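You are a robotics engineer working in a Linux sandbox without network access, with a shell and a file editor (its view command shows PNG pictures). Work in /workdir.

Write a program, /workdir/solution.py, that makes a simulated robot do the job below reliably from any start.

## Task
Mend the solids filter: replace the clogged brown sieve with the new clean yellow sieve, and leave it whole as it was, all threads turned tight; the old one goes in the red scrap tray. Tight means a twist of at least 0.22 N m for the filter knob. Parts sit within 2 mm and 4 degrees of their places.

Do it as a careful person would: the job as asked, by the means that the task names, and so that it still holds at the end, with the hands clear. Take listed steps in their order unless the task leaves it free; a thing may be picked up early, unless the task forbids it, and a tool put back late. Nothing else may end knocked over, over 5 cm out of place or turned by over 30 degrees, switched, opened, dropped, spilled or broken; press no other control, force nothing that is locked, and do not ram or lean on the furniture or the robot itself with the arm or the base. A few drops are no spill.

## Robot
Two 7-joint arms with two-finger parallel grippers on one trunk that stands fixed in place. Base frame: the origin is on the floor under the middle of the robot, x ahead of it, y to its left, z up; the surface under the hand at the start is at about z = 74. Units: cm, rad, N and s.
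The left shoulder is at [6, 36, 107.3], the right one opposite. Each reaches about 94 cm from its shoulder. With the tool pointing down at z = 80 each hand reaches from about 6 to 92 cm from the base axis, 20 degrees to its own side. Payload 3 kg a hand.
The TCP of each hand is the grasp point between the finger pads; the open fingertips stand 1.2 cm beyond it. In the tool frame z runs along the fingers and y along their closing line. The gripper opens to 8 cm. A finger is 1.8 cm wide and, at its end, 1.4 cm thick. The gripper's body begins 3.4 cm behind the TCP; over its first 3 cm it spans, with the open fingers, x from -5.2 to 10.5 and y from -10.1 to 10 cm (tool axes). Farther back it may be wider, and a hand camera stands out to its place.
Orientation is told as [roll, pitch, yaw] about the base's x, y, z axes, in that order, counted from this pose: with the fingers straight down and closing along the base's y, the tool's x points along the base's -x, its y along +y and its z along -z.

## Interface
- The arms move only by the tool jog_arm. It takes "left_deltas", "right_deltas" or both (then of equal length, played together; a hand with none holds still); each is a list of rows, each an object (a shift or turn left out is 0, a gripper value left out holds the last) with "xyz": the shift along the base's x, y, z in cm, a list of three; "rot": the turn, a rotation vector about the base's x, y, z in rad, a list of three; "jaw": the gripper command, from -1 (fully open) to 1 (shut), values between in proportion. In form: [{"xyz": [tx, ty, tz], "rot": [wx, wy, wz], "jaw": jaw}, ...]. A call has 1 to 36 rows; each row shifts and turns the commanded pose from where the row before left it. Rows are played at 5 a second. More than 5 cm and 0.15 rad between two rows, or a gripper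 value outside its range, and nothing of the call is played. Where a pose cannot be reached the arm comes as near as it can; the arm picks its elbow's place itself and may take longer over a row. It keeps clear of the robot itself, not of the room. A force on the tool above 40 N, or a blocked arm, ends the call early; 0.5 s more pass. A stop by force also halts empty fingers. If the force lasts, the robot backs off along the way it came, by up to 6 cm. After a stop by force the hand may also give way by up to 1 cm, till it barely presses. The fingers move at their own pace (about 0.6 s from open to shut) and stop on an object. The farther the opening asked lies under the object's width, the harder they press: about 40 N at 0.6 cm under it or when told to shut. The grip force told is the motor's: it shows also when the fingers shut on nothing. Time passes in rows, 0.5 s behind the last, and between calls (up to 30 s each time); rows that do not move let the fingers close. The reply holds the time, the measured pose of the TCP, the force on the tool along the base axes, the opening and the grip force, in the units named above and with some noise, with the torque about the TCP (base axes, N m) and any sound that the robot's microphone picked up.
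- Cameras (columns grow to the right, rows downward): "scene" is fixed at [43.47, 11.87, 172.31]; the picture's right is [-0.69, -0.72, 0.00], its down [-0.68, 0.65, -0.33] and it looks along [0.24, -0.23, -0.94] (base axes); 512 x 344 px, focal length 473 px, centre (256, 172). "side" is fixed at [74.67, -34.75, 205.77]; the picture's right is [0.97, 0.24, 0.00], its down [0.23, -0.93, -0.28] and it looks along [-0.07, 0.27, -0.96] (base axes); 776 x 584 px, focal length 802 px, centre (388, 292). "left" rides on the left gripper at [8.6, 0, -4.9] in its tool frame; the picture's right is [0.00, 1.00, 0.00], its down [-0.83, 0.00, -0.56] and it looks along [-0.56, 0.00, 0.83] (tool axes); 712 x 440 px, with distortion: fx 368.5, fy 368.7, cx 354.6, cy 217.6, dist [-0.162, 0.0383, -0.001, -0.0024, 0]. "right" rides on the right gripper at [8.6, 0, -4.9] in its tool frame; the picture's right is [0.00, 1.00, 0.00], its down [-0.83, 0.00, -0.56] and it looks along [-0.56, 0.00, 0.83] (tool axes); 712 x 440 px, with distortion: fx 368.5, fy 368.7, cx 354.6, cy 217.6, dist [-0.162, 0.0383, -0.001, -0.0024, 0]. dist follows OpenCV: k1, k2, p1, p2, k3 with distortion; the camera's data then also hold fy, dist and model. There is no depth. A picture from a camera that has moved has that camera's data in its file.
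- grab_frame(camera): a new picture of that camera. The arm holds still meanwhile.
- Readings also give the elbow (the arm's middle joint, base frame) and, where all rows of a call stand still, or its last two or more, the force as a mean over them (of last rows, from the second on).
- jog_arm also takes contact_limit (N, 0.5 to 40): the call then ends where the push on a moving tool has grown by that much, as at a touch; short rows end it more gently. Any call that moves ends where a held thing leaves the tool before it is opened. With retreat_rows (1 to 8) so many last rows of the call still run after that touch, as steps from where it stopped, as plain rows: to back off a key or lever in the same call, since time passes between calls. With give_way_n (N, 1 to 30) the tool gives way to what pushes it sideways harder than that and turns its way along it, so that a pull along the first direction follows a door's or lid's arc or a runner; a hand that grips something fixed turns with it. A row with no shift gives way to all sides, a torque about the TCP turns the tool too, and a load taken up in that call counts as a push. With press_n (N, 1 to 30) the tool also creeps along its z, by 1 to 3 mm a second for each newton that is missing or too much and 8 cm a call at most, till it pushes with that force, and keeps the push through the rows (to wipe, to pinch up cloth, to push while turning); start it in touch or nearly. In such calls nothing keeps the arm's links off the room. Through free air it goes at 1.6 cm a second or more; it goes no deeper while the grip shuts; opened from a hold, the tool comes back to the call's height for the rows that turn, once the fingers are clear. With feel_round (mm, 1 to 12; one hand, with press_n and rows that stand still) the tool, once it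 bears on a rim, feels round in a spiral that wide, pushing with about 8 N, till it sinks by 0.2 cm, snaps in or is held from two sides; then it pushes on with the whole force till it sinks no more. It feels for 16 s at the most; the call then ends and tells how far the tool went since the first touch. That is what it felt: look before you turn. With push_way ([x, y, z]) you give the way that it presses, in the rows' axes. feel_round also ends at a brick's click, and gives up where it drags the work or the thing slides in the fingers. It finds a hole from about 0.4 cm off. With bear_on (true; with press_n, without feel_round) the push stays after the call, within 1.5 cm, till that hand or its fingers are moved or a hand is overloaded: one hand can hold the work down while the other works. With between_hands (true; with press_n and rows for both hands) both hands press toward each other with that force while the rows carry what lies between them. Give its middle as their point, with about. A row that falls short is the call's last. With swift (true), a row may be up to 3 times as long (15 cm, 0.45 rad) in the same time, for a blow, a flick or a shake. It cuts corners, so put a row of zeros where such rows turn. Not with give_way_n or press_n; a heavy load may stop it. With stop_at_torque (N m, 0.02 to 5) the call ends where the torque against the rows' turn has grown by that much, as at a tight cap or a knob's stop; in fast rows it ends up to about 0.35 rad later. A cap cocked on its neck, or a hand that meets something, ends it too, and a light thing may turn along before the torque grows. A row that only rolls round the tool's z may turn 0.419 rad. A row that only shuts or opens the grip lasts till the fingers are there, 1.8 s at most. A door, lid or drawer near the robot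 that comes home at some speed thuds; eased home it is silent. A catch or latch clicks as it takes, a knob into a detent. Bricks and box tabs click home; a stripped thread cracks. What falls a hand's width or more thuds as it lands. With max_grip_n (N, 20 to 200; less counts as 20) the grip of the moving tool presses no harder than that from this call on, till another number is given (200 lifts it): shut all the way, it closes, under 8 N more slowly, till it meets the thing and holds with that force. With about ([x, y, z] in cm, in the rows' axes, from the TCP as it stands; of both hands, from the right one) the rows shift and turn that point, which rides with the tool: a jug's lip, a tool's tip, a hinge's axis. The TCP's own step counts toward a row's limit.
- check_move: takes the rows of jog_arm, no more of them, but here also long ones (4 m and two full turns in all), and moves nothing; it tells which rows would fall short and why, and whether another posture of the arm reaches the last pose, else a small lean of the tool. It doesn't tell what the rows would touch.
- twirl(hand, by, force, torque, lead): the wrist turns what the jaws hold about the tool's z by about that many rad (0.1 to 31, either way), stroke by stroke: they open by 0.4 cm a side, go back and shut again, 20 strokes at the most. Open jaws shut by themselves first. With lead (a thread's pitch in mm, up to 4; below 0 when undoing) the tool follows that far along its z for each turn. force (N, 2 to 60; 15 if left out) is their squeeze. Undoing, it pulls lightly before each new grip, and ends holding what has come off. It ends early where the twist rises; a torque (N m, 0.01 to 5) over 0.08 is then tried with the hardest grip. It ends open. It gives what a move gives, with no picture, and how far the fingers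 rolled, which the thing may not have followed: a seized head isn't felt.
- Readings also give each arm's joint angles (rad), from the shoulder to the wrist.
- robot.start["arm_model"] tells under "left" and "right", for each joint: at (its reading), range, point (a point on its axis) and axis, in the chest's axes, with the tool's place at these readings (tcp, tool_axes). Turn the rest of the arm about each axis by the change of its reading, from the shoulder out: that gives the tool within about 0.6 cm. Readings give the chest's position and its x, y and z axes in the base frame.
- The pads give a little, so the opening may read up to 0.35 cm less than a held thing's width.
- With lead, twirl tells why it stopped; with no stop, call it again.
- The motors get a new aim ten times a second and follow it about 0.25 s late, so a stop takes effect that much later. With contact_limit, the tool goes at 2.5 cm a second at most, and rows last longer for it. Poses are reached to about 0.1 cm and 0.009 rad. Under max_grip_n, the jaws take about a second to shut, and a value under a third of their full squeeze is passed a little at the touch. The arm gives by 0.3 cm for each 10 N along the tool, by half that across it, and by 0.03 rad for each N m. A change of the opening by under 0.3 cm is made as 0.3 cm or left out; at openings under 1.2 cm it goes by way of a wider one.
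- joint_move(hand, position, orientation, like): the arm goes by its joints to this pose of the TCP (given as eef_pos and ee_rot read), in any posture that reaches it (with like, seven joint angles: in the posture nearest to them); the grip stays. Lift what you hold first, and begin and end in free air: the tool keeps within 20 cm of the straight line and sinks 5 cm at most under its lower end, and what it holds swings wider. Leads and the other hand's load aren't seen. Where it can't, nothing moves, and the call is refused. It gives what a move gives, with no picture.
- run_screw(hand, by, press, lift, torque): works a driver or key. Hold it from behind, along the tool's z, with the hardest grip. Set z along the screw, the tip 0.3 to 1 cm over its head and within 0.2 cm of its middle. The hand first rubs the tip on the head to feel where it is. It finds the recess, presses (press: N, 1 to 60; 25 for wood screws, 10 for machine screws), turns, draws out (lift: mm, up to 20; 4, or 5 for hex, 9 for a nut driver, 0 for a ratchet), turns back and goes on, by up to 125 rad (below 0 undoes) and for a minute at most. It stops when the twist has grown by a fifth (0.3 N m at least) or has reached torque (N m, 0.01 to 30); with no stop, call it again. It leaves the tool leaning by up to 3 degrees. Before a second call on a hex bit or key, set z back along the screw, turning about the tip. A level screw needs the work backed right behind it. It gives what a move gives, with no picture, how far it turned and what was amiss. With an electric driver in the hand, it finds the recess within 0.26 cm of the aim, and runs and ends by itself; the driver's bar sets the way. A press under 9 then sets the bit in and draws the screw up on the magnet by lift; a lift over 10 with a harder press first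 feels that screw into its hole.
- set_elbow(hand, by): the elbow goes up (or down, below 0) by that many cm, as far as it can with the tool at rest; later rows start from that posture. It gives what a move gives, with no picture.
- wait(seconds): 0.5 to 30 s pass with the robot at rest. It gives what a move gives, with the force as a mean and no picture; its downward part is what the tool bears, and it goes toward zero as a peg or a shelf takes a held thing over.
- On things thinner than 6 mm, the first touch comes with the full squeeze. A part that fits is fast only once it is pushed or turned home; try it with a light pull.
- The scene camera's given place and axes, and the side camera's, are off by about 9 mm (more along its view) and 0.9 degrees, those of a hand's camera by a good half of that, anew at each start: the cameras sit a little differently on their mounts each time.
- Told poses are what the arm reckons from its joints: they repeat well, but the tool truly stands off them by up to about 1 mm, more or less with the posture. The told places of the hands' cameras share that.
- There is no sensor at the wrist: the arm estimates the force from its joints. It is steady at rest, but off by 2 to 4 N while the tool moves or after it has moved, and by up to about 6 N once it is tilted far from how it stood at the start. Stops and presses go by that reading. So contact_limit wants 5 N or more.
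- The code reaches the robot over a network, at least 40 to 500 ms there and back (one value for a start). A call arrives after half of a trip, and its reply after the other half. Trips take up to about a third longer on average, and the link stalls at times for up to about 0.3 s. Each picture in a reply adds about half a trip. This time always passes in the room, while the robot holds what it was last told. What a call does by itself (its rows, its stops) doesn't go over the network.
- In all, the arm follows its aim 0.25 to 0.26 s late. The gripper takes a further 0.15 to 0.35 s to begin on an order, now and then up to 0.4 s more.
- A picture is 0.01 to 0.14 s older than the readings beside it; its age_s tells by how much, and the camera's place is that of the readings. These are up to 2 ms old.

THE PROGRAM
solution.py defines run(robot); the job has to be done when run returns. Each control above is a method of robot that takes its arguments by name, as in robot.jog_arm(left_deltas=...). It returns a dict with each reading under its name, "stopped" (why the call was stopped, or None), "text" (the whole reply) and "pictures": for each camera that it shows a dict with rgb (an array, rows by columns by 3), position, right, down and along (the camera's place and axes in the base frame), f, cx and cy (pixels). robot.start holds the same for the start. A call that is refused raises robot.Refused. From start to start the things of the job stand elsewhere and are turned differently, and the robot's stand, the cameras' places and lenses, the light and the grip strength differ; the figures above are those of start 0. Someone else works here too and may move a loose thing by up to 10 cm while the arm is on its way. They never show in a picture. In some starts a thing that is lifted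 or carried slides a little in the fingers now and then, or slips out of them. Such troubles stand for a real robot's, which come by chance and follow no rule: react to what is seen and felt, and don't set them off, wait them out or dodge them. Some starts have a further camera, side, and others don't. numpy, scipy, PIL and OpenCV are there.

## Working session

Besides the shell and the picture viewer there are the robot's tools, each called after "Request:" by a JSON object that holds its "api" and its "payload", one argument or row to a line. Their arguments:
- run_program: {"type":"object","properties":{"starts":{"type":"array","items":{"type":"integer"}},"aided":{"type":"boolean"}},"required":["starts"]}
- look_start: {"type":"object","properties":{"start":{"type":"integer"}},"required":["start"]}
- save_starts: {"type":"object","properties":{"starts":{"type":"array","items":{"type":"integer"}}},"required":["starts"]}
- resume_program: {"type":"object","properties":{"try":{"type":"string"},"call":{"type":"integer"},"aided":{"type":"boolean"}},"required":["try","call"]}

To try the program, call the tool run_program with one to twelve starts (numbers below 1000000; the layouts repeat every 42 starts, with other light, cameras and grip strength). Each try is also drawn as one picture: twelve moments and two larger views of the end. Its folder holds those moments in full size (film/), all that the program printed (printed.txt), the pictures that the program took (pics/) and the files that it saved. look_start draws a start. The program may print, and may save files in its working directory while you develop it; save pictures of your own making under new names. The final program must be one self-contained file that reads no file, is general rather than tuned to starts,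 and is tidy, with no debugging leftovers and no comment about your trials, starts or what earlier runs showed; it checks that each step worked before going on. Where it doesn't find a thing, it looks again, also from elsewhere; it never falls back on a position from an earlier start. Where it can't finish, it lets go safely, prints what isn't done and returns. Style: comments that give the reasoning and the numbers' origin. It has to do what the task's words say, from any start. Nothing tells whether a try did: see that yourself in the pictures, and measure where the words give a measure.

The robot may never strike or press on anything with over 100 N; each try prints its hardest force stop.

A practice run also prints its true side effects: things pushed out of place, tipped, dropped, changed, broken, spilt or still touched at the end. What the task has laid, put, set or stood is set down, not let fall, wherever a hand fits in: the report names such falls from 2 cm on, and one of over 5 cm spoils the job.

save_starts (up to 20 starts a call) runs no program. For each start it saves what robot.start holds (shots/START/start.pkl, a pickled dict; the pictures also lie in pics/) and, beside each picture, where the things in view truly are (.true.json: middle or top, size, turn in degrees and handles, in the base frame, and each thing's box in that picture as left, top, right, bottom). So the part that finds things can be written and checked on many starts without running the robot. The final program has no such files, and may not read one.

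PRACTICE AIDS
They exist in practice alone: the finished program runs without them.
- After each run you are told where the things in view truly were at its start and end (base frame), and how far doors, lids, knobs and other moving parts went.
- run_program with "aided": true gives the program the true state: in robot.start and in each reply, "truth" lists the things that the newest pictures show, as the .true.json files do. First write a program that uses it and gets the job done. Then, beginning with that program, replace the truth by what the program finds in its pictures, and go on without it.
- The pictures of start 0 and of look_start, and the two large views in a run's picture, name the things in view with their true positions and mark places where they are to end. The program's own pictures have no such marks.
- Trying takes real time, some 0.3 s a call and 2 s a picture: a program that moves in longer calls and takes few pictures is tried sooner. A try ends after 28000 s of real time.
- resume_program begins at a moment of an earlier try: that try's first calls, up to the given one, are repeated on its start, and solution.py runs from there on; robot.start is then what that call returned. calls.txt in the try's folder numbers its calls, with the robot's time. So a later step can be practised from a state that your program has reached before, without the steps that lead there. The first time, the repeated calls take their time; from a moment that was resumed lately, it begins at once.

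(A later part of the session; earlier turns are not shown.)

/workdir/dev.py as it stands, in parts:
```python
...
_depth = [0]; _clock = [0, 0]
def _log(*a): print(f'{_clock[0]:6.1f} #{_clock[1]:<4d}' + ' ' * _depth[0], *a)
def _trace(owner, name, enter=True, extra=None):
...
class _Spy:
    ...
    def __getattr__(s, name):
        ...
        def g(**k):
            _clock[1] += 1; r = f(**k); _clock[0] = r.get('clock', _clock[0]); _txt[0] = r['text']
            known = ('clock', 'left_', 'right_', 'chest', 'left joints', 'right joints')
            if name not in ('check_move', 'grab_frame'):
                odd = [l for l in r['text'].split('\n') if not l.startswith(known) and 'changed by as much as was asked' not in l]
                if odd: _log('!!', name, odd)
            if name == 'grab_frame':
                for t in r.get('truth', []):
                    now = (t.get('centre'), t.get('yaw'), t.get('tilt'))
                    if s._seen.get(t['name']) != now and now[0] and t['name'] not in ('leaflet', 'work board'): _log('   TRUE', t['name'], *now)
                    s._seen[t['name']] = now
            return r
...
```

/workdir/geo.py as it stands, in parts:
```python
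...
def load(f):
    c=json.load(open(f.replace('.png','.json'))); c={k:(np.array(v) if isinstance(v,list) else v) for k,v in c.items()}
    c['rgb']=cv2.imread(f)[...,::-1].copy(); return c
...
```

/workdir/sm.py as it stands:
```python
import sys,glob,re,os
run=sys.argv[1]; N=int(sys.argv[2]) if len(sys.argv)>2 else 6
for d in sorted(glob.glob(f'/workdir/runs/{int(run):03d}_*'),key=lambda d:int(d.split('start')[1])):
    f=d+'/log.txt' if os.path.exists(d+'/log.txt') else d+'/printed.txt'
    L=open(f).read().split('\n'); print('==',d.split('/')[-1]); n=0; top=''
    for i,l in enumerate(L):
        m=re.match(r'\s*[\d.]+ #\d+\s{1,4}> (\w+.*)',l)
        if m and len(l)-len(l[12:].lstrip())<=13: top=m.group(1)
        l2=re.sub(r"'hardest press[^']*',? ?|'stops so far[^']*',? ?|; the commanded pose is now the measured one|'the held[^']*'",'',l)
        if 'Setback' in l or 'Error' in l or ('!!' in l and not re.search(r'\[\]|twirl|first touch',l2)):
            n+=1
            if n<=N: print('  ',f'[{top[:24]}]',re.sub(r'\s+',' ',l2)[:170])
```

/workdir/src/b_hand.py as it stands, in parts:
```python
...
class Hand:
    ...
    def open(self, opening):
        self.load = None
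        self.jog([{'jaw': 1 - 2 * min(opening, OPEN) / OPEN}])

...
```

```bash
cd /workdir && sed -n 1,320p src/c_job.py
```

```text
# ----------------------------------------------------------------- the parts

# seat:  height of the part's foot above the filter's foot when it is in place
# grip:  the TCP's height above the part's foot; width: the opening on it
# lean:  of the hand. A sieve lies so deep that the rod would meet an upright
#        palm; leaning lets the rod pass beside it, with the TCP 0.2 cm off the axis.
# mouth: height of the bore's lower end above the foot
# bulk:  (radius, height) of the cylinders that enclose the part
Part = namedtuple('Part', 'name shape seat grip width lean mouth bulk')
SIEVE_SIZES = 2.4, 5.15, 2.15, 0.58, 0.0, ((4.0, 2.7), (1.1, 4.8))
KNOB = Part('knob', KNOB_SHAPE, 11.2, 1.3, 3.8, 0.0, 0.0, ((2.0, 1.6),))
LID = Part('lid', LID_SHAPE, 7.9, 3.2, 2.95, 0.0, 1.0, ((5.2, 1.9), (1.5, 3.3)))
BAFFLE = Part('baffle', BAFFLE_SHAPE, 7.2, 2.2, 2.3, 0.0, 0.0, ((4.1, 0.3), (1.2, 1.8)))
OLD_SIEVE = Part('brown sieve', OLD_SIEVE_SHAPE, *SIEVE_SIZES)
NEW_SIEVE = Part('yellow sieve', NEW_SIEVE_SHAPE, *SIEVE_SIZES)
CLOGGED = [OLD_SIEVE, BAFFLE, LID, KNOB]  # the stack on the rod, from below
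MENDED = [NEW_SIEVE, BAFFLE, LID, KNOB]

TABLE_Z = 74.0     # as the task tells it; the pictures then give it exactly
BOARD = 1.0        # thickness of the board that the filter and the tray stand on
TRAY_FLOOR = 0.4
RIM = 8.4          # of the bowl, above its foot
CARRY = 19.3       # TCP height above the board at which a held sieve clears the knob by 1.3 cm
PITCH = 0.125      # of the M8 thread
THREAD_END = 12.0  # height of the knob's foot where it leaves the thread, six turns up
TIGHT = 0.4        # N m: well over the 0.22 asked for, and the filter still stays in its brackets
SURE = 0.55        # right fits have a support of 0.7 or more, wrong ones up to 0.4
TRIES = 4
SETBACKS = 14      # the most that are made good before giving up


def on_rod(part):
    """The part's shape as it shows in the bowl, behind the wall and the rod."""
    if part is LID:  # its far rim vanishes against the light board
        shape = Shape(part.name, LID_EDGES, part.shape.solids)
    else:  # in the bowl's shade, either sieve shows by brightness rather than by hue
        shape = copy.copy(OLD_SIEVE_SHAPE if part is NEW_SIEVE else part.shape)
    shape.solids = list(shape.solids) + [(a, b, low - part.seat, high - part.seat)
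                                         for a, b, low, high in BOWL_SOLIDS]
    return shape


def looks_right(view, shape, pose):
    """The two sieves have the same edges, so their colour has to tell them apart.

    Against the picture's grey, the hub and rim have about 0.47 as much blue as
    green on the yellow one, and about 0.7 on the brown one.
    """
    if shape not in (NEW_SIEVE_SHAPE, OLD_SIEVE_SHAPE):
        return True
    points = np.concatenate([ring(0.75, 4.8, LIGHT)[0], ring(3.83, 2.62, LIGHT)[0]])
    colours = pick_pixels(view.rgb, view.project(pose(points))) / np.median(view.rgb, (0, 1))
    yellow = np.percentile(colours[:, 2] / (colours[:, 1] + 1e-3), 35) < 0.56
    return yellow == (shape is NEW_SIEVE_SHAPE)


def grip_on(part, pose, R):
    """The tool's pose on a part, from the axes R that it would have on an upright one."""
    aside = -0.2 * R[:, 2] * (1, 1, 0) / math.sin(NEW_SIEVE.lean)
    tipped = Pose(pose.p, turn(swing_between(UP, pose.R[:, 2])))
    return tipped @ Pose(part.grip * UP + aside, R)


# ------------------------------------------------------------------- the job

class Job:
    def __init__(self, robot):
        self.robot = robot
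        self.hands = Hand(robot, 'left'), Hand(robot, 'right')
        self.hand = None  # the one at work; the other keeps out of its way
        self.filter = Pose((0, 0, TABLE_Z + BOARD))
        self.stack = list(CLOGGED)
        self.places = {}  # by name, where each loose thing was last seen
        self.part = None  # the one being worked on
        self.astray = False  # whether that part has to be found again
        self.baffle_yaw = None
        self.scrapped = self.tight = False

    @property
    def board(self):
        return self.filter.p[2]

    @property
    def levels(self):
        """The heights that a loose part can stand at: table, board and tray."""
        return self.board - BOARD, self.board, self.board + TRAY_FLOOR

    @property
    def filter_shape(self):
        return WHOLE_FILTER if KNOB in self.stack else LIDDED_BOWL if LID in self.stack else OPEN_BOWL

    def on_axis(self, height):
        return self.filter.p + height * UP

    # ---- getting about

    def use_hand_for(self, place):
        """Put the hand to work that has the shorter stretch to both the place and the filter."""
        hand = min(self.hands, key=lambda h: max(apart(h.shoulder, place),
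                                                 apart(h.shoulder, self.filter.p)))
        self.use(hand)
        if not hand.calibrated:
            self.calibrate()

    def use(self, hand):
        if hand is not self.hand:
            self.hand = next(h for h in self.hands if h is not hand)
            self.retire()
            self.hand = hand

    def travel(self, goal, opening=None):
        """Up, across and down again, above everything on the table."""
        hand, safe = self.hand, self.board + CARRY
        here = hand.pose
        if apart(here.p, goal.p) > 2.5 or np.linalg.norm(turn_vector(goal.R @ here.R.T)) > 0.3:
            if here.p[2] < safe - 0.5:
                hand.go(raised(here, safe - here.p[2]))
            if goal.p[2] < safe:
                hand.go(raised(goal, safe - goal.p[2]), opening=opening)
        hand.go(goal, opening=opening)

    def retire(self):
        """Back near its shoulder, where it is out of the other arm's way."""
        self.travel(Pose(self.hand.shoulder * (1, 0.9, 1) + (24, 0, 2), attitude(0)))

    def attitudes(self, place, lean):
        """Ways to hold the hand at a place, the most natural first."""
        usual = self.hand.facing(place) if lean else 0.0
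        return [attitude(usual + side * k * 0.26, lean) for k in range(7) for side in (1, -1)][1:]

    def look_at(self, target, distance, lean=0.0):
        """A picture with the target so far beyond the fingers, or None if out of reach."""
        hand = self.hand
        for lean in [hand.load.part.lean] if hand.load else (lean, NEW_SIEVE.lean, 0.9):
            R = self.attitudes(target, lean)[0]
            goal = Pose(target - distance * R[:, 2], R)
            if self.room_at(goal, OPEN) > 1 and hand.reaches(goal):
                self.travel(goal, None if hand.load else OPEN)
                return self.see_past_load() if hand.load else hand.look()
        return None

    def room_at(self, tool, opening, taking=None):
        """The least gap between the hand and the things on the table."""
        x, y, z = self.filter.p
        # The filter: body with knob, the two nozzles, foot plate with its brackets.
        posts = [(x, y, 5.3, z + 12.8), (x, y + 6.5, 1.6, z + 7.6), (x, y - 6.5, 1.6, z + 7.6),
                 (x, y, 9.0, z + 1.7)]
        for part in CLOGGED + [NEW_SIEVE]:
            if part is not taking and part.name in self.places:
                x, y, z = self.places[part.name].p
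                posts += [(x, y, radius, z + height) for radius, height in part.bulk]
        x, y, z = tool(hand_hull(opening)).T
        return min(np.maximum(np.hypot(x - a, y - b) - radius, z - top).min()
                   for a, b, radius, top in posts)

    # ---- finding things

    def find_in(self, view, shape, centre, radius):
        """The pose of a loose thing near the centre, or None."""
        levels = [self.board] if shape is TRAY else self.levels
        for z in levels[:2] if view else []:
            found = search(view, shape, np.array([*centre[:2], z]), radius, 0.4)
            if found.support > SURE and looks_right(view, shape, found.pose):
                z = min(levels, key=lambda level: abs(level - found.pose.p[2]))
                start = Pose((*found.pose.p[:2], z), found.pose.R)
                return fit([view], shape, start, (1, 1, 0.02, 0, 0, 0.2 * bool(shape.period))).pose
        return None

    def survey(self):
        """Find the filter, the tray and the new sieve, as far as they show from the start."""
        middle = np.array([68.0, 0.0, self.board])  # of where both hands can work
        views = [hand.view for hand in self.hands]
        sweep = [(hand, middle + (x, hand.shoulder[1] / 5, RIM + 24))
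                 for x in (-16, -4, -28) for hand in self.hands]
        while True:
            found = max((search(view, WHOLE_FILTER, middle, 28, 1.0) for view in views),
                        key=lambda f: f.support)
            if found.support > SURE:
                break
            if not sweep:
                raise Setback('the filter was not found')
            hand, station = sweep.pop(0)
            self.use(hand)
            self.travel(Pose(station, attitude(0)))
            views = [hand.look()]
        self.filter = found.pose
        self.use_hand_for(self.filter.p)
        for shape in (NEW_SIEVE_SHAPE, TRAY):
            for view in views:
                pose = self.find_in(view, shape, self.filter.p, 38)
                if pose:
                    self.places[shape.name] = pose
                    break
            else:
                self.locate(shape)

    def calibrate(self):
        """Fit the camera's seat and the filter's place together, from several sides."""
        hand, target, lean = self.hand, self.on_axis(RIM + 1), NEW_SIEVE.lean
        facing, side = hand.facing(target), np.sign(hand.shoulder[1])
        stations = [(0, 0, 10), (-1.6 * side, 0, 12), (facing, 0, 10),
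                    (facing + 0.5 * side, lean, 13), (facing, lean, 20), (facing, lean, 10)]
        views = []
        for heading, tilt, distance in stations:
            R = attitude(heading, tilt)
            goal = Pose(target - distance * R[:, 2], R)
            if hand.reaches(goal):
                hand.go(goal, opening=OPEN)
                views.append(hand.look())
        if len(views) < 2:
            raise Setback(f'the {hand.name} hand does not reach the filter')
        shape = self.filter_shape
        found = search(views[-1], shape, self.filter.p, 4, 0.5)
        found = fit(views, shape, found.pose, (1, 1, 1, 0, 0, 0.2 * bool(shape.period)),
                    (12, 9, 6, 4, 3, 2, 2), (0.3, 0.3, 0.3, 0.02, 0.02, 0.02))
        if found.support < SURE:
            raise Setback(f'the {hand.name} camera does not make out the filter')
        self.filter, hand.mount, hand.calibrated = found.pose, views[0].mount, True

    def sight_filter(self, lean):
        """Measure the rod's place anew; returns the picture."""
        # A held part hides the bowl from closer than 14 cm.
        nearest = 14 if self.hand.load else 10
        for distance, radius in ((nearest, 0.8), (17, 4), (23, 12)):
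            view = self.look_at(self.on_axis(RIM), distance, lean)
            found = view and search(view, self.filter_shape, self.filter.p, radius, 0.02)
            if found and found.support > SURE:
                self.filter = Pose((*found.pose.p[:2], self.board), found.pose.R)
                return view
        raise Setback('the filter is no longer made out')

    def seated(self, view, part):
        """The part's pose if the picture shows it on the rod, or None."""
        # The knob may be anywhere from the lid up to the rod's tip.
        heights = np.arange(part.seat, ROD_TOP if part is KNOB else part.seat + 0.1, 0.4)
        found = max((search(view, on_rod(part), self.on_axis(z), 0.3, 0.3) for z in heights),
                    key=lambda f: f.support)
        right = found.support > SURE and apart(found.pose.p, self.filter.p) < 0.35
        return found.pose if right and looks_right(view, part.shape, found.pose) else None

    def locate(self, shape, lean=0.0):
        """Where a loose thing stands: first where it was last seen, then all over the table."""
        last = self.places.get(shape.name)
        looks = [(last.p, 16), (last.p, 28)] if last else []
        around = [self.filter.p + (x, y, 0) for y in (22, 0, -22) for x in (-4, -22, 10)]
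        if last:
            around.sort(key=lambda target: apart(target, last.p))
        for target, distance in looks + [(target, 28) for target in around]:
            if not (self.hand and self.hand.load):
                self.use_hand_for(target)
            pose = self.find_in(self.look_at(target, distance, lean), shape, target, 0.8 * distance)
            if pose:
                self.places[shape.name] = pose
                return pose
        raise Setback(f'the {shape.name} was not found')

    def see_past_load(self):
        """A picture in which the held part is measured, and then left out."""
        hand = self.hand
        view, shape = hand.look(), hand.load.part.shape
        expected = view.tool @ hand.load.grasp
        places = np.concatenate([grid(expected.p + z * UP, 1.0, 0.1) for z in np.arange(-1.3, 0.5, 0.15)])
        slid = Pose(places[np.argmax(scan(view, shape, places, [expected.R], 0.1))], expected.R)
        yaw = 0.3 * bool(shape.period)
        found = max((fit([view], shape, start, (0.3, 0.3, 0.3, 0, 0, yaw), (9, 6, 4, 3, 2, 2))
                     for start in (expected, slid)), key=lambda f: f.support)
        # This close view gives a tilt only to 0.03 rad, so a new one needs clear evidence.
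        tipped = fit([view], shape, slid, (0.5, 0.5, 0.5, 0.2, 0.2, yaw), (16, 12, 9, 6, 4, 3, 2, 2))
        change = np.linalg.norm(tipped.pose.R[:, 2] - expected.R[:, 2])
        if tipped.support > found.support + 0.1 and change > 0.05:
            found = tipped
        if found.support > 0.35:
            hand.load = hand.load._replace(grasp=view.tool.inverse() @ found.pose)
        view.blocks.append((view.tool @ hand.load.grasp)(shape.at * 1.03))
        return view

    # ---- taking and setting down

    def close_on(self, part, pose, grip):
        """Lower the open fingers from just above the part, and shut them."""
        hand = self.hand
        hand.line_up(raised(grip, hand.pose.p[2] - grip.p[2]), 0.07)
        hand.feel_to(grip.p[2], 0.3, 7)
        if hand.pose.p[2] > grip.p[2] + 0.25:
            raise Setback(f'the fingers do not get round the {part.name}')
        hand.shut()
        if abs(hand.opening - part.width) > 0.35:
            raise Setback(f'the {part.name} is not between the fingers')
        hand.load = Load(part, hand.opening, hand.pose.inverse() @ pose, pose.tilt > 0.01)
        self.places.pop(part.name, None)

    def take_loose(self, part):
        """Pick a part up from the table, following it if it is moved meanwhile."""
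        opening = part.width + 2.4
        for _ in range(TRIES):
            pose = self.locate(part.shape, part.lean)
            self.use_hand_for(pose.p)
            choices = self.attitudes(pose.p, part.lean)
            choices.sort(key=lambda R: -min(self.room_at(grip_on(part, pose, R), opening, part), 1.0))
            R = next((R for R in choices
                      if self.hand.reaches(grip_on(part, pose, R), CARRY - part.grip)), None)
            if R is None or self.room_at(grip_on(part, pose, R), opening, part) < 0:
                raise Setback(f'the {part.name} cannot be got at')
            self.travel(raised(grip_on(part, pose, R), 3.5), opening)
            seen = self.find_in(self.hand.look(), part.shape, pose.p, 1.5)
            if seen and apart(seen.p, pose.p) < 1.0:
                self.close_on(part, seen, grip_on(part, seen, R))
                self.hand.go(raised(self.hand.pose, 3.0), 1.0)
                return
        raise Setback(f'the {part.name} does not show from close by')

    def take_off_rod(self, part):
        """Grip the top part of the stack and draw it off the rod."""
        pose = self.seated(self.sight_filter(part.lean), part)
        if pose is None:
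            raise Setback(f'the {part.name} does not show on the rod')
        if part is KNOB:
            return self.unscrew(pose.p[2])
```

```bash
cd /workdir && sed -n 320,604p src/c_job.py
```

```text
            return self.unscrew(pose.p[2])
        if part is BAFFLE and self.baffle_yaw is None:
            self.baffle_yaw = pose.yaw
        pose = Pose(self.on_axis(part.seat), pose.R)
        grip = grip_on(part, pose, self.attitudes(pose.p, part.lean)[0])
        # On a sieve, fingers opened wider than this would land on the bowl's rim.
        opening = part.width + (0.75 if part.lean else 1.8)
        self.travel(raised(grip, ROD_TOP + 3.0 - part.seat - part.grip), opening)
        self.hand.go(raised(grip, 2.2), 1.5)
        self.close_on(part, pose, grip)
        if not self.comes_free(12):
            raise Setback(f'the {part.name} sticks in the filter')
        self.draw_off()

    def comes_free(self, force):
        """Whether the held part follows a short pull alone; if not, it is let go.

        The filter weighs 9 N and stands loose between brackets 1.5 cm high, so
        the pull ends before it could leave them.
        """
        hand = self.hand
        z = hand.pose.p[2]
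        if not hand.feel_to(z + 0.7, 0.15, force) and hand.borne < 7:
            return True
        hand.feel_to(z, 0.15, 15)
        hand.open(hand.opening + 0.9)
        return False

    def draw_off(self):
        part = self.hand.load.part
        self.stack.remove(part)
        if self.hand.feel_to(self.board + ROD_TOP + 1.0 + part.grip, 0.5, 20):
            raise Setback(f'the {part.name} sticks on the rod')

    def holding_at(self, foot, R):
        """The tool's pose, headed like R, at which the held part stands upright on foot."""
        level = self.hand.load.grasp.inverse()
        return upright(foot, heading_of(R) - heading_of(level.R)) @ level

    def stand_down(self, foot, R):
        """Lower the held part till it stands, and let go; returns whether it stood on foot."""
        hand, part = self.hand, self.hand.load.part
        goal = self.holding_at(foot, R)
        hand.go(raised(goal, hand.pose.p[2] - goal.p[2]))
        if not hand.feel_to(goal.p[2] + 0.4, 0.4, 7) or hand.pose.p[2] < goal.p[2] + 0.6:
            hand.feel_to(goal.p[2] - 0.4, 0.12, 5)
        if hand.pose.p[2] > goal.p[2] + 0.6:
            return False
        self.places[part.name] = Pose(foot)
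        hand.open(part.width + 1.5)
        hand.go(raised(hand.pose, 4.0), 2.0)
        return True

    def park(self):
        """Set the held part on a bare patch of the table, in front of the board."""
        part, side = self.hand.load.part, np.sign(self.hand.shoulder[1])
        for x, y in [(x, y * side) for x in (-22, -33) for y in (0, 12, -12, 24, -24)]:
            spot = self.filter.p + (x, y, -BOARD)
            if any(apart(spot, pose.p) < 11.5 for pose in self.places.values()):
                continue
            view = self.look_at(spot, 21)
            if view and is_bare(view, spot, part.bulk[0][0] + 1.0):
                R = self.attitudes(spot, part.lean)[0]
                self.travel(raised(self.holding_at(spot, R), 2.0))
                self.see_past_load()
                if self.stand_down(spot, R):
                    return
        raise Setback(f'there is no free place for the {part.name}')

    def scrap(self):
        """Set the held sieve on the floor of the tray."""
        tray = self.places[TRAY.name]
        R = self.attitudes(tray.p, OLD_SIEVE.lean)[0]
        # From just above the tray's 3 cm wall: is the tray still there?
        self.travel(raised(self.holding_at(tray.p, R), 4.5))
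        seen = self.find_in(self.see_past_load(), TRAY, tray.p, 1.5)
        if seen is None or apart(seen.p, tray.p) > 0.8:
            self.locate(TRAY)
            raise Setback('the tray is not where it was')
        if not self.stand_down(tray.p + TRAY_FLOOR * UP, R):
            raise Setback('the brown sieve does not get down to the floor of the tray')
        # The floor leaves the sieve 2.3 cm on each side.
        if apart(self.locate(OLD_SIEVE_SHAPE, OLD_SIEVE.lean).p, tray.p) > 2.3:
            raise Setback('the brown sieve is not in the tray')
        self.scrapped = True

    # ---- onto the rod

    def thread_on(self, R):
        """Bring the held part's bore onto the rod, whose pointed tip forgives 0.15 cm."""
        hand, part = self.hand, self.hand.load.part
        entry = ROD_TOP - part.mouth
        self.travel(self.holding_at(self.on_axis(ROD_TOP + 1.0), R))
        self.see_past_load()
        goal = self.holding_at(self.on_axis(entry), R)
        hand.line_up(raised(goal, 0.4))
        # The knob only sinks 0.5 cm, down to the start of its thread, and needs a push for it.
        depth = 0.3 if part is KNOB else 0.75
        hand.feel_to(goal.p[2] - 0.9, 0.1, 6)
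        for options in ({}, {'feel_round': 3}, None):
            if hand.pose.p[2] > goal.p[2] - depth:
                self.see_past_load()
            if (hand.pose @ hand.load.grasp).p[2] < self.board + entry - depth:
                return
            if options is not None:
                hand.press(5, **options)
        hand.feel_to(hand.pose.p[2] + 1.0 + part.mouth, 0.3, 7)
        self.sight_filter(part.lean)
        raise Setback(f'the {part.name} does not go onto the rod')

    def fit_on(self):
        """Slide the held part down the rod onto its seat, and let go."""
        hand, part = self.hand, self.hand.load.part
        R = self.attitudes(self.filter.p, part.lean)[0]
        if part is BAFFLE:  # its spokes go back as they were
            turned = self.baffle_yaw + heading_of(hand.load.grasp.inverse().R)
            R = attitude(wrap(turned, BAFFLE_SHAPE.period))
        self.thread_on(R)
        if part is not KNOB:
            seat = self.holding_at(self.on_axis(part.seat), R)
            hand.go(raised(seat, hand.pose.p[2] - seat.p[2]))
            for force in (8, 12, 16):
                if not hand.feel_to(seat.p[2] + 0.35, 0.35, force) or hand.pose.p[2] < seat.p[2] + 1.5:
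                    break
            hand.feel_to(seat.p[2] - 0.25, 0.1, 5)
            if hand.pose.p[2] > seat.p[2] + 1.5:
                raise Setback(f'the {part.name} sticks on its way down the rod')
        hand.open(part.width + (0.75 if part.lean else 1.5))
        self.stack.append(part)
        hand.go(raised(hand.pose, self.board + ROD_TOP + 4 - hand.pose.p[2]), 1.5)
        if self.seated(self.sight_filter(part.lean), part) is None:
            raise Setback(f'the {part.name} does not show on its seat')

    # ---- the knob

    def centre_on_knob(self, foot):
        """With the open fingers round the knob, get onto its axis and height."""
        hand = self.hand
        hand.line_up(Pose((*self.filter.p[:2], foot + KNOB.grip), attitude(heading_of(hand.pose.R))), 0.08)

    def reach_round_knob(self, foot):
        hand, grip = self.hand, Pose((*self.filter.p[:2], foot + KNOB.grip), attitude(0))
        self.travel(raised(grip, 3.0), KNOB.width + 1.5)
        hand.line_up(raised(grip, 2.0), 0.08)
        if hand.feel_to(grip.p[2], 0.4, 8):
            raise Setback('the fingers do not get round the knob')

    def unscrew(self, foot):
        """Turn the knob, whose foot is at that height, off its thread and lift it away."""
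        hand = self.hand
        self.reach_round_knob(foot)
        while foot < self.board + ROD_TOP + 0.5:
            # Each stroke uses all but 0.25 rad at either end of the wrist's range.
            hand.roll(hand.roll_room[1] - 0.25)
            self.centre_on_knob(foot)
            hand.shut()
            if abs(hand.opening - KNOB.width) > 0.4:
                raise Setback('the knob is not between the fingers')
            stroke = hand.roll_room[0] + 0.25
            hand.roll(stroke)
            foot -= PITCH * stroke / (2 * math.pi)
            if foot > self.board + THREAD_END + 0.03:
                held = Pose(hand.pose.p - KNOB.grip * UP)
                hand.load = Load(KNOB, hand.opening, hand.pose.inverse() @ held)
                if self.comes_free(7):
                    return self.draw_off()
            hand.open(KNOB.width + 1.4)
        raise Setback('the knob does not come off')

    def tighten(self):
        """Run the knob down its thread, till it has twice withstood the full twist."""
        hand = self.hand
        pose = self.seated(self.sight_filter(0), KNOB)
        if pose is None:
            raise Setback('the knob does not show on the rod')
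        self.reach_round_knob(pose.p[2])
        stops = 0
        for _ in range(8):  # a call makes nearly three turns
            z = hand.pose.p[2]
            stopped = hand.note(self.robot.twirl(hand=hand.name, by=31, force=15, torque=TIGHT,
                                                 lead=10 * PITCH))
            stops = stops + 1 if 'rose to the torque' in (stopped or '') else 0
            if stops == 2:
                break
            self.centre_on_knob(max(hand.pose.p[2] - KNOB.grip, self.board + KNOB.seat))
        hand.go(raised(hand.pose, 4.0), 2.0)
        pose = self.seated(self.sight_filter(0), KNOB)
        if stops < 2 or pose is None or abs(pose.p[2] - self.board - KNOB.seat) > 0.2:
            raise Setback('the knob is not tight on the lid')
        self.tight = True

    # ---- the plan

    def step(self):
        """Do the next thing that the state of the work calls for."""
        right_so_far = self.stack == MENDED[:len(self.stack)]
        wanted = MENDED[len(self.stack):][:1] if right_so_far and self.scrapped else []
        load = self.hand.load
        if load and load.part is OLD_SIEVE:
            self.scrap()
        elif load:
            self.fit_on() if [load.part] == wanted and not load.askew else self.park()
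        elif self.astray:
            self.find_again()
        elif not right_so_far:
            self.part = self.stack[-1]
            if self.part is OLD_SIEVE:
                self.use_hand_for(self.places[TRAY.name].p)
                self.use_hand_for(self.locate(TRAY).p)
            else:
                self.use_hand_for(self.filter.p)
            self.take_off_rod(self.part)
        elif not self.scrapped or wanted:
            self.part = wanted[0] if wanted else OLD_SIEVE
            self.use_hand_for(self.places[self.part.name].p)
            self.take_loose(self.part)
        else:
            self.part = KNOB
            self.use_hand_for(self.filter.p)
            self.tighten()

    def back_off(self):
        """After a setback: straight up and clear, with empty fingers opened first."""
        hand = self.hand
        if not hand.load:
            self.astray = self.part is not None
            if self.astray and self.part.name not in self.places:
                self.places[self.part.name] = Pose((*hand.pose.p[:2], self.board))
            if self.astray and hand.opening < self.part.width + 0.5:
                hand.open(self.part.width + 0.75)
        if hand.pose.p[2] < self.board + CARRY - 0.5:
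            hand.feel_to(self.board + CARRY, 0.5, 20)

    def find_again(self):
        """The part may have dropped back onto the rod, or anywhere else."""
        part = self.part
        self.stack = [other for other in self.stack if other is not part]
        if apart(self.places[part.name].p, self.filter.p) < 8:
            view = self.look_at(self.on_axis(RIM), 10, part.lean)
            if view and self.seated(view, part):
                self.stack.append(part)
                del self.places[part.name]
        if part not in self.stack:
            self.locate(part.shape, part.lean)
        self.astray = False

    def work(self):
        setbacks, surveyed, clear = 0, False, True
        while not self.tight:
            try:
                if not clear:
                    self.back_off()
                    clear = True
                if not surveyed:
                    self.survey()
                    surveyed = True
                self.step()
            except Setback as setback:
                print(f'Setback: {setback}.')
                setbacks, clear = setbacks + 1, self.hand is None
                if setbacks > SETBACKS:
                    return

    def leave(self):
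        """Set down what is still held, and take the hand away."""
        for action in (self.back_off, lambda: self.hand.load and self.park(), self.retire):
            try:
                if self.hand:
                    action()
            except Setback as setback:
                print(f'While leaving: {setback}.')

    def left_undone(self):
        missing = [part for k, part in enumerate(MENDED) if self.stack[:k + 1] != MENDED[:k + 1]]
        return (['the brown sieve is not in the tray'] * (not self.scrapped)
                + [f'the {part.name} is not fitted' for part in missing]
                + ['the knob is not tight'] * (not self.tight))


def run(robot):
    job = Job(robot)
    job.work()
    job.leave()
    undone = job.left_undone()
    print('Not done: ' + '; '.join(undone) + '.' if undone else 'The filter is mended.')
```

View /workdir/start0/pics/000_side.png

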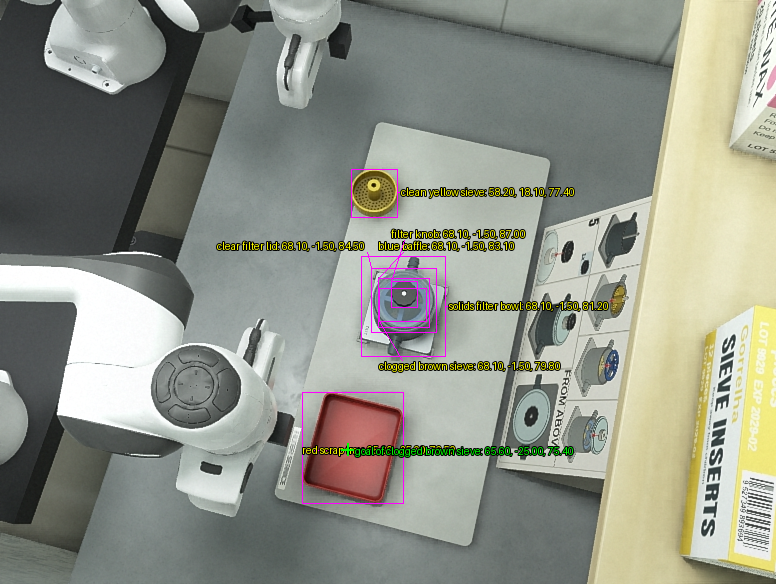

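```bash
cd /workdir && python3 - <<'E'
s=open('dev.py').read()
s=s.replace("""def _log(*a): print(f'{_clock[0]:6.1f} #{_clock[1]:<4d}' + ' ' * _depth[0], *a)""",
"""import builtins
def _log(*a):
    with open('log.txt', 'a') as f: builtins.print(f'{_clock[0]:6.1f} #{_clock[1]:<4d}' + ' ' * _depth[0], *a, file=f)
def print(*a):
    _log(*a); builtins.print(f'#{_clock[1]}', *[str(x)[:110] for x in a])""")
s=s.replace("""and 'changed by as much as was asked' not in l]""","""and 'changed by as much as was asked' not in l and not l.startswith(('hardest press', 'stops so far'))]""")
open('dev.py','w').write(s)
E
python3 sm.py 19 14 | cut -c1-200 | head -150; ls runs/019_start1
```

```text
== 019_start0
   [park]  173.1 #98 !! jog_arm ['heard: thud', 'stopped in row 27 (right hand): the held thing left the tool']
   [park] Setback: the knob has slipped out of the fingers.
   [take_loose knob] Setback: the knob does not show from close by.
   [tighten] Setback: the filter is no longer made out.
   [tighten] Setback: the filter is no longer made out.
   [tighten] Setback: the filter is no longer made out.
   [tighten] Setback: the filter is no longer made out.
   [tighten] Setback: the filter is no longer made out.
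   [tighten] Setback: the filter is no longer made out.
   [tighten] Setback: the filter is no longer made out.
   [tighten] Setback: the filter is no longer made out.
   [tighten] Setback: the filter is no longer made out.
   [tighten] Setback: the filter is no longer made out.
   [tighten] Setback: the filter is no longer made out.
== 019_start1
   [scrap] Setback: the brown sieve does not get down to the floor of the tray.
   [scrap]  305.5 #192 !! jog_arm ['the right forearm leant on something, up to 127 N', 'stopped in row 2 (right hand): the arm was blocked']
   [scrap] Setback: the right hand was stopped on its way: stopped in row 2 (right hand): the arm was blocked.
   [back_off]  308.7 #193 !! jog_arm ['the right forearm leant on something, up to 66 N', ]
   [scrap]  311.1 #194 !! jog_arm ['the right forearm leant on something, up to 109 N', 'stopped in row 3 (right hand): the arm was blocked']
   [scrap] Setback: the right hand was stopped on its way: stopped in row 3 (right hand): the arm was blocked.
   [scrap]  312.9 #195 !! jog_arm ['the right forearm leant on something, up to 34 N', 'stopped in row 2 (right hand): the arm was blocked (forearm on something outside)']
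   [scrap] Setback: the right hand was stopped on its way: stopped in row 2 (right hand): the arm was blocked (forearm on something outside).
   [scrap]  314.8 #196 !! jog_arm ['the right forearm leant on something, up to 26 N', 'stopped in row 2 (right hand): the arm was blocked (forearm on something outside)']
   [scrap] Setback: the right hand was stopped on its way: stopped in row 2 (right hand): the arm was blocked (forearm on something outside).
   [scrap]  316.7 #197 !! jog_arm ['the right forearm leant on something, up to 71 N', 'stopped in row 2 (right hand): the arm was blocked (forearm on something outside)']
   [scrap] Setback: the right hand was stopped on its way: stopped in row 2 (right hand): the arm was blocked (forearm on something outside).
   [scrap]  320.1 #199 !! jog_arm ['the right forearm leant on something, up to 53 N', 'stopped in row 3 (right hand): the arm was blocked (forearm on something outside)']
   [scrap] Setback: the right hand was stopped on its way: stopped in row 3 (right hand): the arm was blocked (forearm on something outside).
== 019_start2
   [fit_on] Setback: the filter is no longer made out.
   [find_again]  512.5 #376 !! jog_arm ['the right forearm leant on something, up to 35 N', 'stopped in row 18 (right hand): the arm was blocked (forearm on something outside)']
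   [find_again] Setback: the right hand was stopped on its way: stopped in row 18 (right hand): the arm was blocked (forearm on something outside).
   [find_again]  515.5 #378 !! jog_arm ['the right forearm leant on something, up to 11 N', ]
   [find_again]  559.4 #412 !! jog_arm ['the right forearm leant on something, up to 23 N', 'stopped in row 18 (right hand): the arm was blocked (forearm on something outside)']
   [find_again] Setback: the right hand was stopped on its way: stopped in row 18 (right hand): the arm was blocked (forearm on something outside).
   [find_again]  562.4 #414 !! jog_arm ['the right forearm leant on something, up to 8 N', ]
   [take_loose knob]  663.1 #483 !! jog_arm ['the left forearm leant on something, up to 25 N', 'stopped in row 24 (left hand): the arm was blocked']
   [take_loose knob] Setback: the left hand was stopped on its way: stopped in row 24 (left hand): the arm was blocked.
   [find_again]  664.0 #484 !! jog_arm ['the left forearm leant on something, up to 26 N', 'stopped in row 2 (left hand): the arm was blocked']
   [find_again] Setback: the left hand was stopped on its way: stopped in row 2 (left hand): the arm was blocked.
   [find_again]  664.9 #485 !! jog_arm ['the left forearm leant on something, up to 18 N', 'stopped in row 2 (left hand): the arm was blocked (forearm on something outside)']
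   [find_again] Setback: the left hand was stopped on its way: stopped in row 2 (left hand): the arm was blocked (forearm on something outside).
   [find_again]  665.7 #486 !! jog_arm ['the left forearm leant on something, up to 15 N', 'stopped in row 2 (left hand): the arm was blocked']
== 019_start3
   [scrap] Setback: the brown sieve does not get down to the floor of the tray.
   [scrap] Setback: the tray is not where it was.
   [fit_on] Setback: the yellow sieve does not show on its seat.
   [find_again]  395.1 #280 !! jog_arm ['the right forearm leant on something, up to 54 N', 'stopped in row 26 (right hand): the arm was blocked']
   [find_again] Setback: the right hand was stopped on its way: stopped in row 26 (right hand): the arm was blocked.
   [find_again]  396.3 #282 !! jog_arm ['the right forearm leant on something, up to 54 N', 'stopped in row 3 (right hand): the arm was blocked (forearm on something outside)']
   [find_again] Setback: the right hand was stopped on its way: stopped in row 3 (right hand): the arm was blocked (forearm on something outside).
   [find_again]  398.1 #284 !! jog_arm ['the right forearm leant on something, up to 38 N', 'stopped in row 2 (right hand): the arm was blocked']
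   [find_again] Setback: the right hand was stopped on its way: stopped in row 2 (right hand): the arm was blocked.
   [find_again]  452.2 #328 !! jog_arm ['the right forearm leant on something, up to 53 N', 'stopped in row 26 (right hand): the arm was blocked (forearm on something outside)']
   [find_again] Setback: the right hand was stopped on its way: stopped in row 26 (right hand): the arm was blocked (forearm on something outside).
   [find_again]  454.3 #330 !! jog_arm ['the right forearm leant on something, up to 48 N', 'stopped in row 2 (right hand): the arm was blocked (forearm on something outside)']
   [find_again] Setback: the right hand was stopped on its way: stopped in row 2 (right hand): the arm was blocked (forearm on something outside).
   [find_again]  455.4 #332 !! jog_arm ['the right forearm leant on something, up to 42 N', 'stopped in row 3 (right hand): the arm was blocked (forearm on something outside)']
== 019_start4
   [fit_on]  374.3 #233 !! jog_arm ['stopped in row 3 (left hand): the held thing left the tool']
   [fit_on] Setback: the yellow sieve has slipped out of the fingers.
   [fit_on] Setback: the yellow sieve does not show on its seat.
   [find_again]  504.8 #319 !! jog_arm ["left hand out of reach, approached as far as the arm can: row 1 (row 1: the arm would meet the robot's body; short by 0.5 cm and 0.105 rad)"]
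   [find_again]  505.8 #320 !! jog_arm ["left hand out of reach, approached as far as the arm can: row 1 (row 1: the arm would meet the robot's body; short by 0.6 cm and 0.122 rad)"]
   [find_again] Setback: the left hand does not reach [ 30. 32.4 109.3].
   [find_again]  584.5 #367 !! jog_arm ["left hand out of reach, approached as far as the arm can: row 1 (row 1: the arm would meet the robot's body; short by 0.3 cm and 0.07 rad)"]
   [find_again]  585.4 #368 !! jog_arm ["left hand out of reach, approached as far as the arm can: row 1 (row 1: the arm would meet the robot's body; short by 0.6 cm and 0.122 rad)"]
   [find_again] Setback: the left hand does not reach [ 30. 32.4 109.3].
   [find_again]  664.5 #415 !! jog_arm ["left hand out of reach, approached as far as the arm can: row 1 (row 1: the arm would meet the robot's body; short by 0.4 cm and 0.087 rad)"]
   [find_again]  665.5 #416 !! jog_arm ["left hand out of reach, approached as far as the arm can: row 1 (row 1: the arm would meet the robot's body; short by 0.6 cm and 0.122 rad)"]
   [find_again] Setback: the left hand does not reach [ 30. 32.4 109.3].
   [find_again]  744.3 #463 !! jog_arm ["left hand out of reach, approached as far as the arm can: row 1 (row 1: the arm would meet the robot's body; short by 0.3 cm and 0.07 rad)"]
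   [find_again]  745.2 #464 !! jog_arm ["left hand out of reach, approached as far as the arm can: row 1 (row 1: the arm would meet the robot's body; short by 0.6 cm and 0.122 rad)"]
== 019_start5
   [fit_on] Setback: the yellow sieve does not show on its seat.
   [fit_on] Setback: the filter is no longer made out.
== 019_start6
   [scrap] Setback: the tray is not where it was.
   [take_loose yellow sieve]  363.0 #244 !! jog_arm ['the left forearm leant on something, up to 42 N', 'stopped in row 3 (left hand): the arm was blocked (forearm on something outside)']
   [take_loose yellow sieve] Setback: the left hand was stopped on its way: stopped in row 3 (left hand): the arm was blocked (forearm on something outside).
   [take_loose yellow sieve]  379.2 #258 !! jog_arm ['the left forearm leant on something, up to 9 N', ]
   [take_loose yellow sieve]  384.3 #262 !! jog_arm ['the left forearm leant on something, up to 62 N', 'stopped in row 4 (left hand): the arm was blocked (forearm on something outside)']
   [take_loose yellow sieve] Setback: the fingers do not get round the yellow sieve.
   [take_loose yellow sieve]  408.4 #281 !! jog_arm ['the left forearm leant on something, up to 53 N', 'stopped in row 6 (left hand): the arm was blocked (forearm on something outside)']
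   [take_loose yellow sieve] Setback: the fingers do not get round the yellow sieve.
   [fit_on] Setback: the yellow sieve does not show on its seat.
   [find_again]  503.6 #358 !! jog_arm ['the right forearm leant on something, up to 12 N', 'stopped in row 14 (right hand): the arm was blocked']
   [find_again] Setback: the right hand was stopped on its way: stopped in row 14 (right hand): the arm was blocked.
   [find_again]  504.7 #360 !! jog_arm ['the right forearm leant on something, up to 22 N', 'stopped in row 2 (right hand): the arm was blocked']
   [find_again] Setback: the right hand was stopped on its way: stopped in row 2 (right hand): the arm was blocked.
   [find_again]  505.7 #362 !! jog_arm ['the right forearm leant on something, up to 18 N', 'stopped in row 2 (right hand): the arm was blocked (forearm on something outside)']
== 019_start11
   [scrap] Setback: the brown sieve does not get down to the floor of the tray.
   [scrap] Setback: the tray is not where it was.
   [fit_on] Setback: the yellow sieve does not show on its seat.
   [find_again] Setback: the yellow sieve was not found.
   [find_again]  480.6 #315 !! jog_arm ['right hand out of reach, approached as far as the arm can: row 7 (row 7: joint 7 at its end (1 is at the shoulder); short by 1.4 cm and 0.017 rad
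   [find_again]  481.5 #316 !! jog_arm ['right hand out of reach, approached as far as the arm can: row 1 (row 1: joint 7 at its end (1 is at the shoulder); short by 1.2 cm and 0.017 rad
   [find_again] Setback: the right hand does not reach [63.2 -8.9 94.3].
   [take_loose baffle]  485.3 #322 !! jog_arm ['right hand out of reach, approached as far as the arm can: row 1 (row 1: joint 7 at its end (1 is at the shoulder); short by 1.2 cm and 0.0 rad)'
   [take_loose baffle]  486.2 #323 !! jog_arm ['right hand out of reach, approached as far as the arm can: row 1 (row 1: joint 7 at its end (1 is at the shoulder); short by 1.0 cm and 0.0 rad)'
   [take_loose baffle] Setback: the right hand does not reach [63.2 -8.8 94.3].
   [back_off]  487.3 #324 !! jog_arm ['right hand out of reach, approached as far as the arm can: row 2 (row 2: joint 7 at its end (1 is at the shoulder); short by 0.4 cm and 0.0 rad)'
   [find_again]  488.4 #326 !! jog_arm ['right hand out of reach, approached as far as the arm can: row 1 (row 1: joint 7 at its end (1 is at the shoulder); short by 0.3 cm and 0.0 rad)'
   [fit_on] Setback: the filter is no longer made out.
   [tighten] Setback: the filter is no longer made out.
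== 019_start14
   [scrap] Setback: the brown sieve does not get down to the floor of the tray.
   [scrap] Setback: the brown sieve does not get down to the floor of the tray.
   [scrap] Setback: the brown sieve does not get down to the floor of the tray.
   [scrap] Setback: the brown sieve does not get down to the floor of the tray.
   [scrap] Setback: the tray is not where it was.
   [fit_on] Setback: the filter is no longer made out.
   [find_again]  592.8 #418 !! jog_arm ['the right forearm leant on something, up to 31 N', 'stopped in row 18 (right hand): the arm was blocked (forearm on something outside)']
   [find_again] Setback: the right hand was stopped on its way: stopped in row 18 (right hand): the arm was blocked (forearm on something outside).
   [find_again]  636.0 #451 !! jog_arm ['the right forearm leant on something, up to 65 N', 'stopped in row 5 (right hand): the arm was blocked (forearm on something outside)']
   [find_again] Setback: the right hand was stopped on its way: stopped in row 5 (right hand): the arm was blocked (forearm on something outside).
   [find_again]  688.0 #487 !! jog_arm ['the right forearm leant on something, up to 16 N', 'stopped in row 17 (right hand): the arm was blocked']
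   [find_again] Setback: the right hand was stopped on its way: stopped in row 17 (right hand): the arm was blocked.
   [find_again]  691.1 #489 !! jog_arm ['the right forearm leant on something, up to 17 N', ]
   [find_again]  735.0 #523 !! jog_arm ['the right forearm leant on something, up to 74 N', 'stopped in row 18 (right hand): the arm was blocked']
== 019_start18
   [fit_on] Setback: the yellow sieve does not show on its seat.
   [find_again]  453.9 #252 !! jog_arm ['right hand out of reach, approached as far as the arm can: row 23 (row 23: joint 7 at its end (1 is at the shoulder); short by 2.1 cm and 0.122 r
   [find_again]  455.0 #253 !! jog_arm ['right hand out of reach, approached as far as the arm can: row 1 (row 1: joint 7 at its end (1 is at the shoulder); short by 1.9 cm and 0.122 rad
   [find_again] Setback: the right hand does not reach [65.6 -3.2 94.3].
   [tighten] Setback: the filter is no longer made out.
   [find_again]  714.1 #412 !! jog_arm ['the right forearm leant on something, up to 18 N', 'stopped in row 18 (right hand): the arm was blocked (forearm on something outside)']
   [find_again] Setback: the right hand was stopped on its way: stopped in row 18 (right hand): the arm was blocked (forearm on something outside).
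   [find_again]  718.0 #414 !! jog_arm ['the right forearm leant on something, up to 6 N', ]
   [find_again]  773.5 #448 !! jog_arm ['the right forearm leant on something, up to 16 N', 'stopped in row 18 (right hand): the arm was blocked (forearm on something outside)']
   [find_again] Setback: the right hand was stopped on its way: stopped in row 18 (right hand): the arm was blocked (forearm on something outside).
   [find_again]  777.3 #450 !! jog_arm ['the right forearm leant on something, up to 11 N', ]
   [find_again]  835.2 #484 !! jog_arm ['the right forearm leant on something, up to 37 N', 'stopped in row 18 (right hand): the arm was blocked (forearm on something outside)']
   [find_again] Setback: the right hand was stopped on its way: stopped in row 18 (right hand): the arm was blocked (forearm on something outside).
   [find_again]  839.8 #486 !! jog_arm ['the right forearm leant on something, up to 14 N', ]
== 019_start22
   [park]  224.2 #139 !! jog_arm ['heard: thud', 'stopped in row 6 (right hand): the held thing left the tool']
   [park] Setback: the baffle has slipped out of the fingers.
   [scrap] Setback: the tray is not where it was.
   [fit_on]  355.5 #229 !! jog_arm ['heard: thud', 'stopped in row 3 (left hand): the held thing left the tool']
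   [fit_on] Setback: the yellow sieve has slipped out of the fingers.
   [fit_on] Setback: the yellow sieve does not show on its seat.
   [find_again] Setback: the yellow sieve was not found.
   [find_again] Setback: the yellow sieve was not found.
   [take_loose yellow sieve] Setback: the yellow sieve was not found.
   [find_again] Setback: the yellow sieve was not found.
   [find_again] Setback: the yellow sieve was not found.
calls.txt
film
film.png
pics
printed.txt
solution.py
views.pkl
```

```bash
cd /workdir && python3 - <<'E'
import pickle,pprint
s=pickle.load(open('shots/0/start.pkl','rb'))
pprint.pprint(s['arm_model'],width=200)
print(s['text'])
for k in (0,1,6,22):
    s=pickle.load(open(f'shots/{k}/start.pkl','rb'))
    print(k,s['chest position'],s['right_joint angles'],s['right_eef_pos'],s['right_elbow'], s['arm_model']['right']['point'][0])
E
cat body.py | head -40
```

```text
{'left': {'at': [0.11711, -0.29514, 0.15516, 2.42025, 0.05306, 1.01386, 0.23736],
          'axis': [[0.0, 0.0, -1.0], [0.1168, 0.9932, 0.0], [0.2889, -0.034, -0.9568], [0.2622, 0.964, 0.0449], [-0.825, 0.1998, 0.5286], [0.2353, 0.9719, -0.0001], [0.0001, 0.0001, 1.0]],
          'point': [[6.0, 36.0, 0.0], [6.0, 36.0, 0.0], [-3.13, 37.07, 30.23], [4.47, 34.9, 32.6], [40.28, 25.78, 19.3], [40.28, 25.78, 19.3], [48.83, 23.71, 8.6]],
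          'range': [[-2.86234, 2.86234], [-1.72788, 1.72788], [-2.86234, 2.86234], [0.10472, 3.03687], [-2.86234, 2.86234], [-0.57596, 3.12414], [-3.64774, 2.07694]],
          'slides': [False, False, False, False, False, False, False],
          'tcp': [48.83, 23.7, -1.4],
          'tool_axes': [[-1.0, 0.0001, 0.0001], [0.0001, 1.0, -0.0001], [-0.0001, -0.0001, -1.0]]},
 'right': {'at': [0.08936, -0.15551, 0.06074, 2.1026, 0.01012, 1.19555, 0.14469],
           'axis': [[0.0, 0.0, 1.0], [-0.0892, 0.996, 0.0], [-0.1543, -0.0138, 0.9879], [-0.1487, 0.9888, -0.0094], [0.9201, 0.1349, -0.3677], [-0.1451, 0.9894, 0.0], [-0.0012, -0.0002, -1.0]],
           'point': [[6.0, -36.0, 0.0], [6.0, -36.0, 0.0], [1.12, -36.44, 31.22], [9.18, -35.21, 32.49], [47.5, -29.51, 26.05], [47.5, -29.51, 26.05], [56.2, -28.24, 15.34]],
           'range': [[-2.86234, 2.86234], [-1.72788, 1.72788], [-2.86234, 2.86234], [0.10472, 3.03687], [-2.86234, 2.86234], [-0.57596, 3.12414], [-3.64774, 2.07694]],
           'slides': [False, False, False, False, False, False, False],
           'tcp': [56.18, -28.24, 5.34],
           'tool_axes': [[-1.0, -0.001, 0.0012], [-0.001, 1.0, -0.0002], [-0.0012, -0.0002, -1.0]]}}
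clock: 0.0
left_eef_pos: [48.83, 23.71, 105.89]
left_ee_rot: [0.0, 0.0, 0.0]
left_ft_force: [0.0, -0.1, -0.2]
left_wrist_torque: [0.0, -0.01, -0.01]
left_grip_width: 7.99
left_grasp_force: 0.0
left_joint angles: [0.117, -0.295, 0.155, 2.421, 0.052, 1.014, 0.237]
left_elbow: [4.51, 34.9, 139.89]
right_eef_pos: [56.18, -28.24, 112.64]
right_ee_rot: [0.0, 0.002, 0.002]
right_ft_force: [0.0, 0.1, 0.0]
right_wrist_torque: [-0.01, 0.0, 0.0]
right_grip_width: 7.99
right_grasp_force: 0.0
right_joint angles: [0.089, -0.155, 0.061, 2.103, 0.01, 1.196, 0.145]
right_elbow: [9.2, -35.21, 139.8]
chest position: [0.01, -0.01, 107.3]
chest axes: [[1.0, 0.0, 0.0], [0.0, 1.0, 0.0], [0.0, 0.0, 1.0]]
0 [0.01, -0.01, 107.3] [0.089, -0.155, 0.061, 2.103, 0.01, 1.196, 0.145] [56.18, -28.24, 112.64] [9.2, -35.21, 139.8] [6.0, -36.0, 0.0]
1 [-0.0, -0.02, 107.29] [0.096, -0.326, 0.147, 2.295, 0.051, 1.169, 0.215] [49.71, -24.51, 111.79] [3.49, -35.0, 139.8] [6.0, -36.0, 0.0]
6 [-0.01, 0.01, 107.3] [0.094, 0.159, 0.054, 1.969, -0.012, 1.016, 0.152] [64.25, -27.42, 103.21] [18.99, -34.3, 137.18] [6.0, -36.0, 0.0]
22 [0.01, 0.01, 107.29] [0.012, -0.382, 0.079, 2.395, 0.033, 1.127, 0.073] [48.73, -31.75, 109.93] [1.9, -35.41, 139.71] [6.0, -36.0, 0.0]
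def run(robot):
    R=Arm(robot,'right'); L=Arm(robot,'left')
    cmd=R.pos.copy(); cR=R.rot
    def to(t,rpy,step=4.5):
        nonlocal cmd,cR
        t=np.array(t,float); d=t-cmd; w=(Rot.from_euler('xyz',rpy)*cR.inv()).as_rotvec(); n=max(1,math.ceil(np.linalg.norm(d)/step),math.ceil(np.linalg.norm(w)/.14))
        R.jog([{'xyz':(d/n).tolist(),'rot':(w/n).tolist()}]*n); cmd=t; cR=Rot.from_euler('xyz',rpy)
    def sh(tag):
        print(tag,(R.pos-cmd).round(2),(R.rot*cR.inv()).as_rotvec().round(3),R.last['right_ft_force'])
    for tgt,rpy in (([78.1,-1.5,91],[0,0,0]),([63,3,91],[0,0,0]),([60,-10,80],[0,0,0]),([78,-1.5,92],[0,.58,3.1])):
        to([tgt[0],tgt[1],95],rpy); sh('travel'); to(tgt,rpy); sh('down')
        for up in (.3,.6,.3,1):
            R.jog([{'xyz':[0,0,up]},{'xyz':[0,0,-up]}]); sh(f'bob {up}')
        for d in (.03,.03,-.03,-.03):
            R.jog([{'xyz':[d,d,.4]},{'xyz':[0,0,-.4]}]); cmd=cmd+[d,d,0]; sh(f'tiny {d}')
        R.upd(robot.wait(seconds=.5)); sh('wait')
        R.jog([{'xyz':[0,0,-.1]}]*5,contact_limit=6); cmd=cmd-[0,0,.5]; sh('slow')
        R.jog([{'xyz':[0,0,-.25]}]*4,contact_limit=6); cmd=cmd-[0,0,1]; sh('.25')
        to([tgt[0],tgt[1],95],rpy); sh('up')
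```

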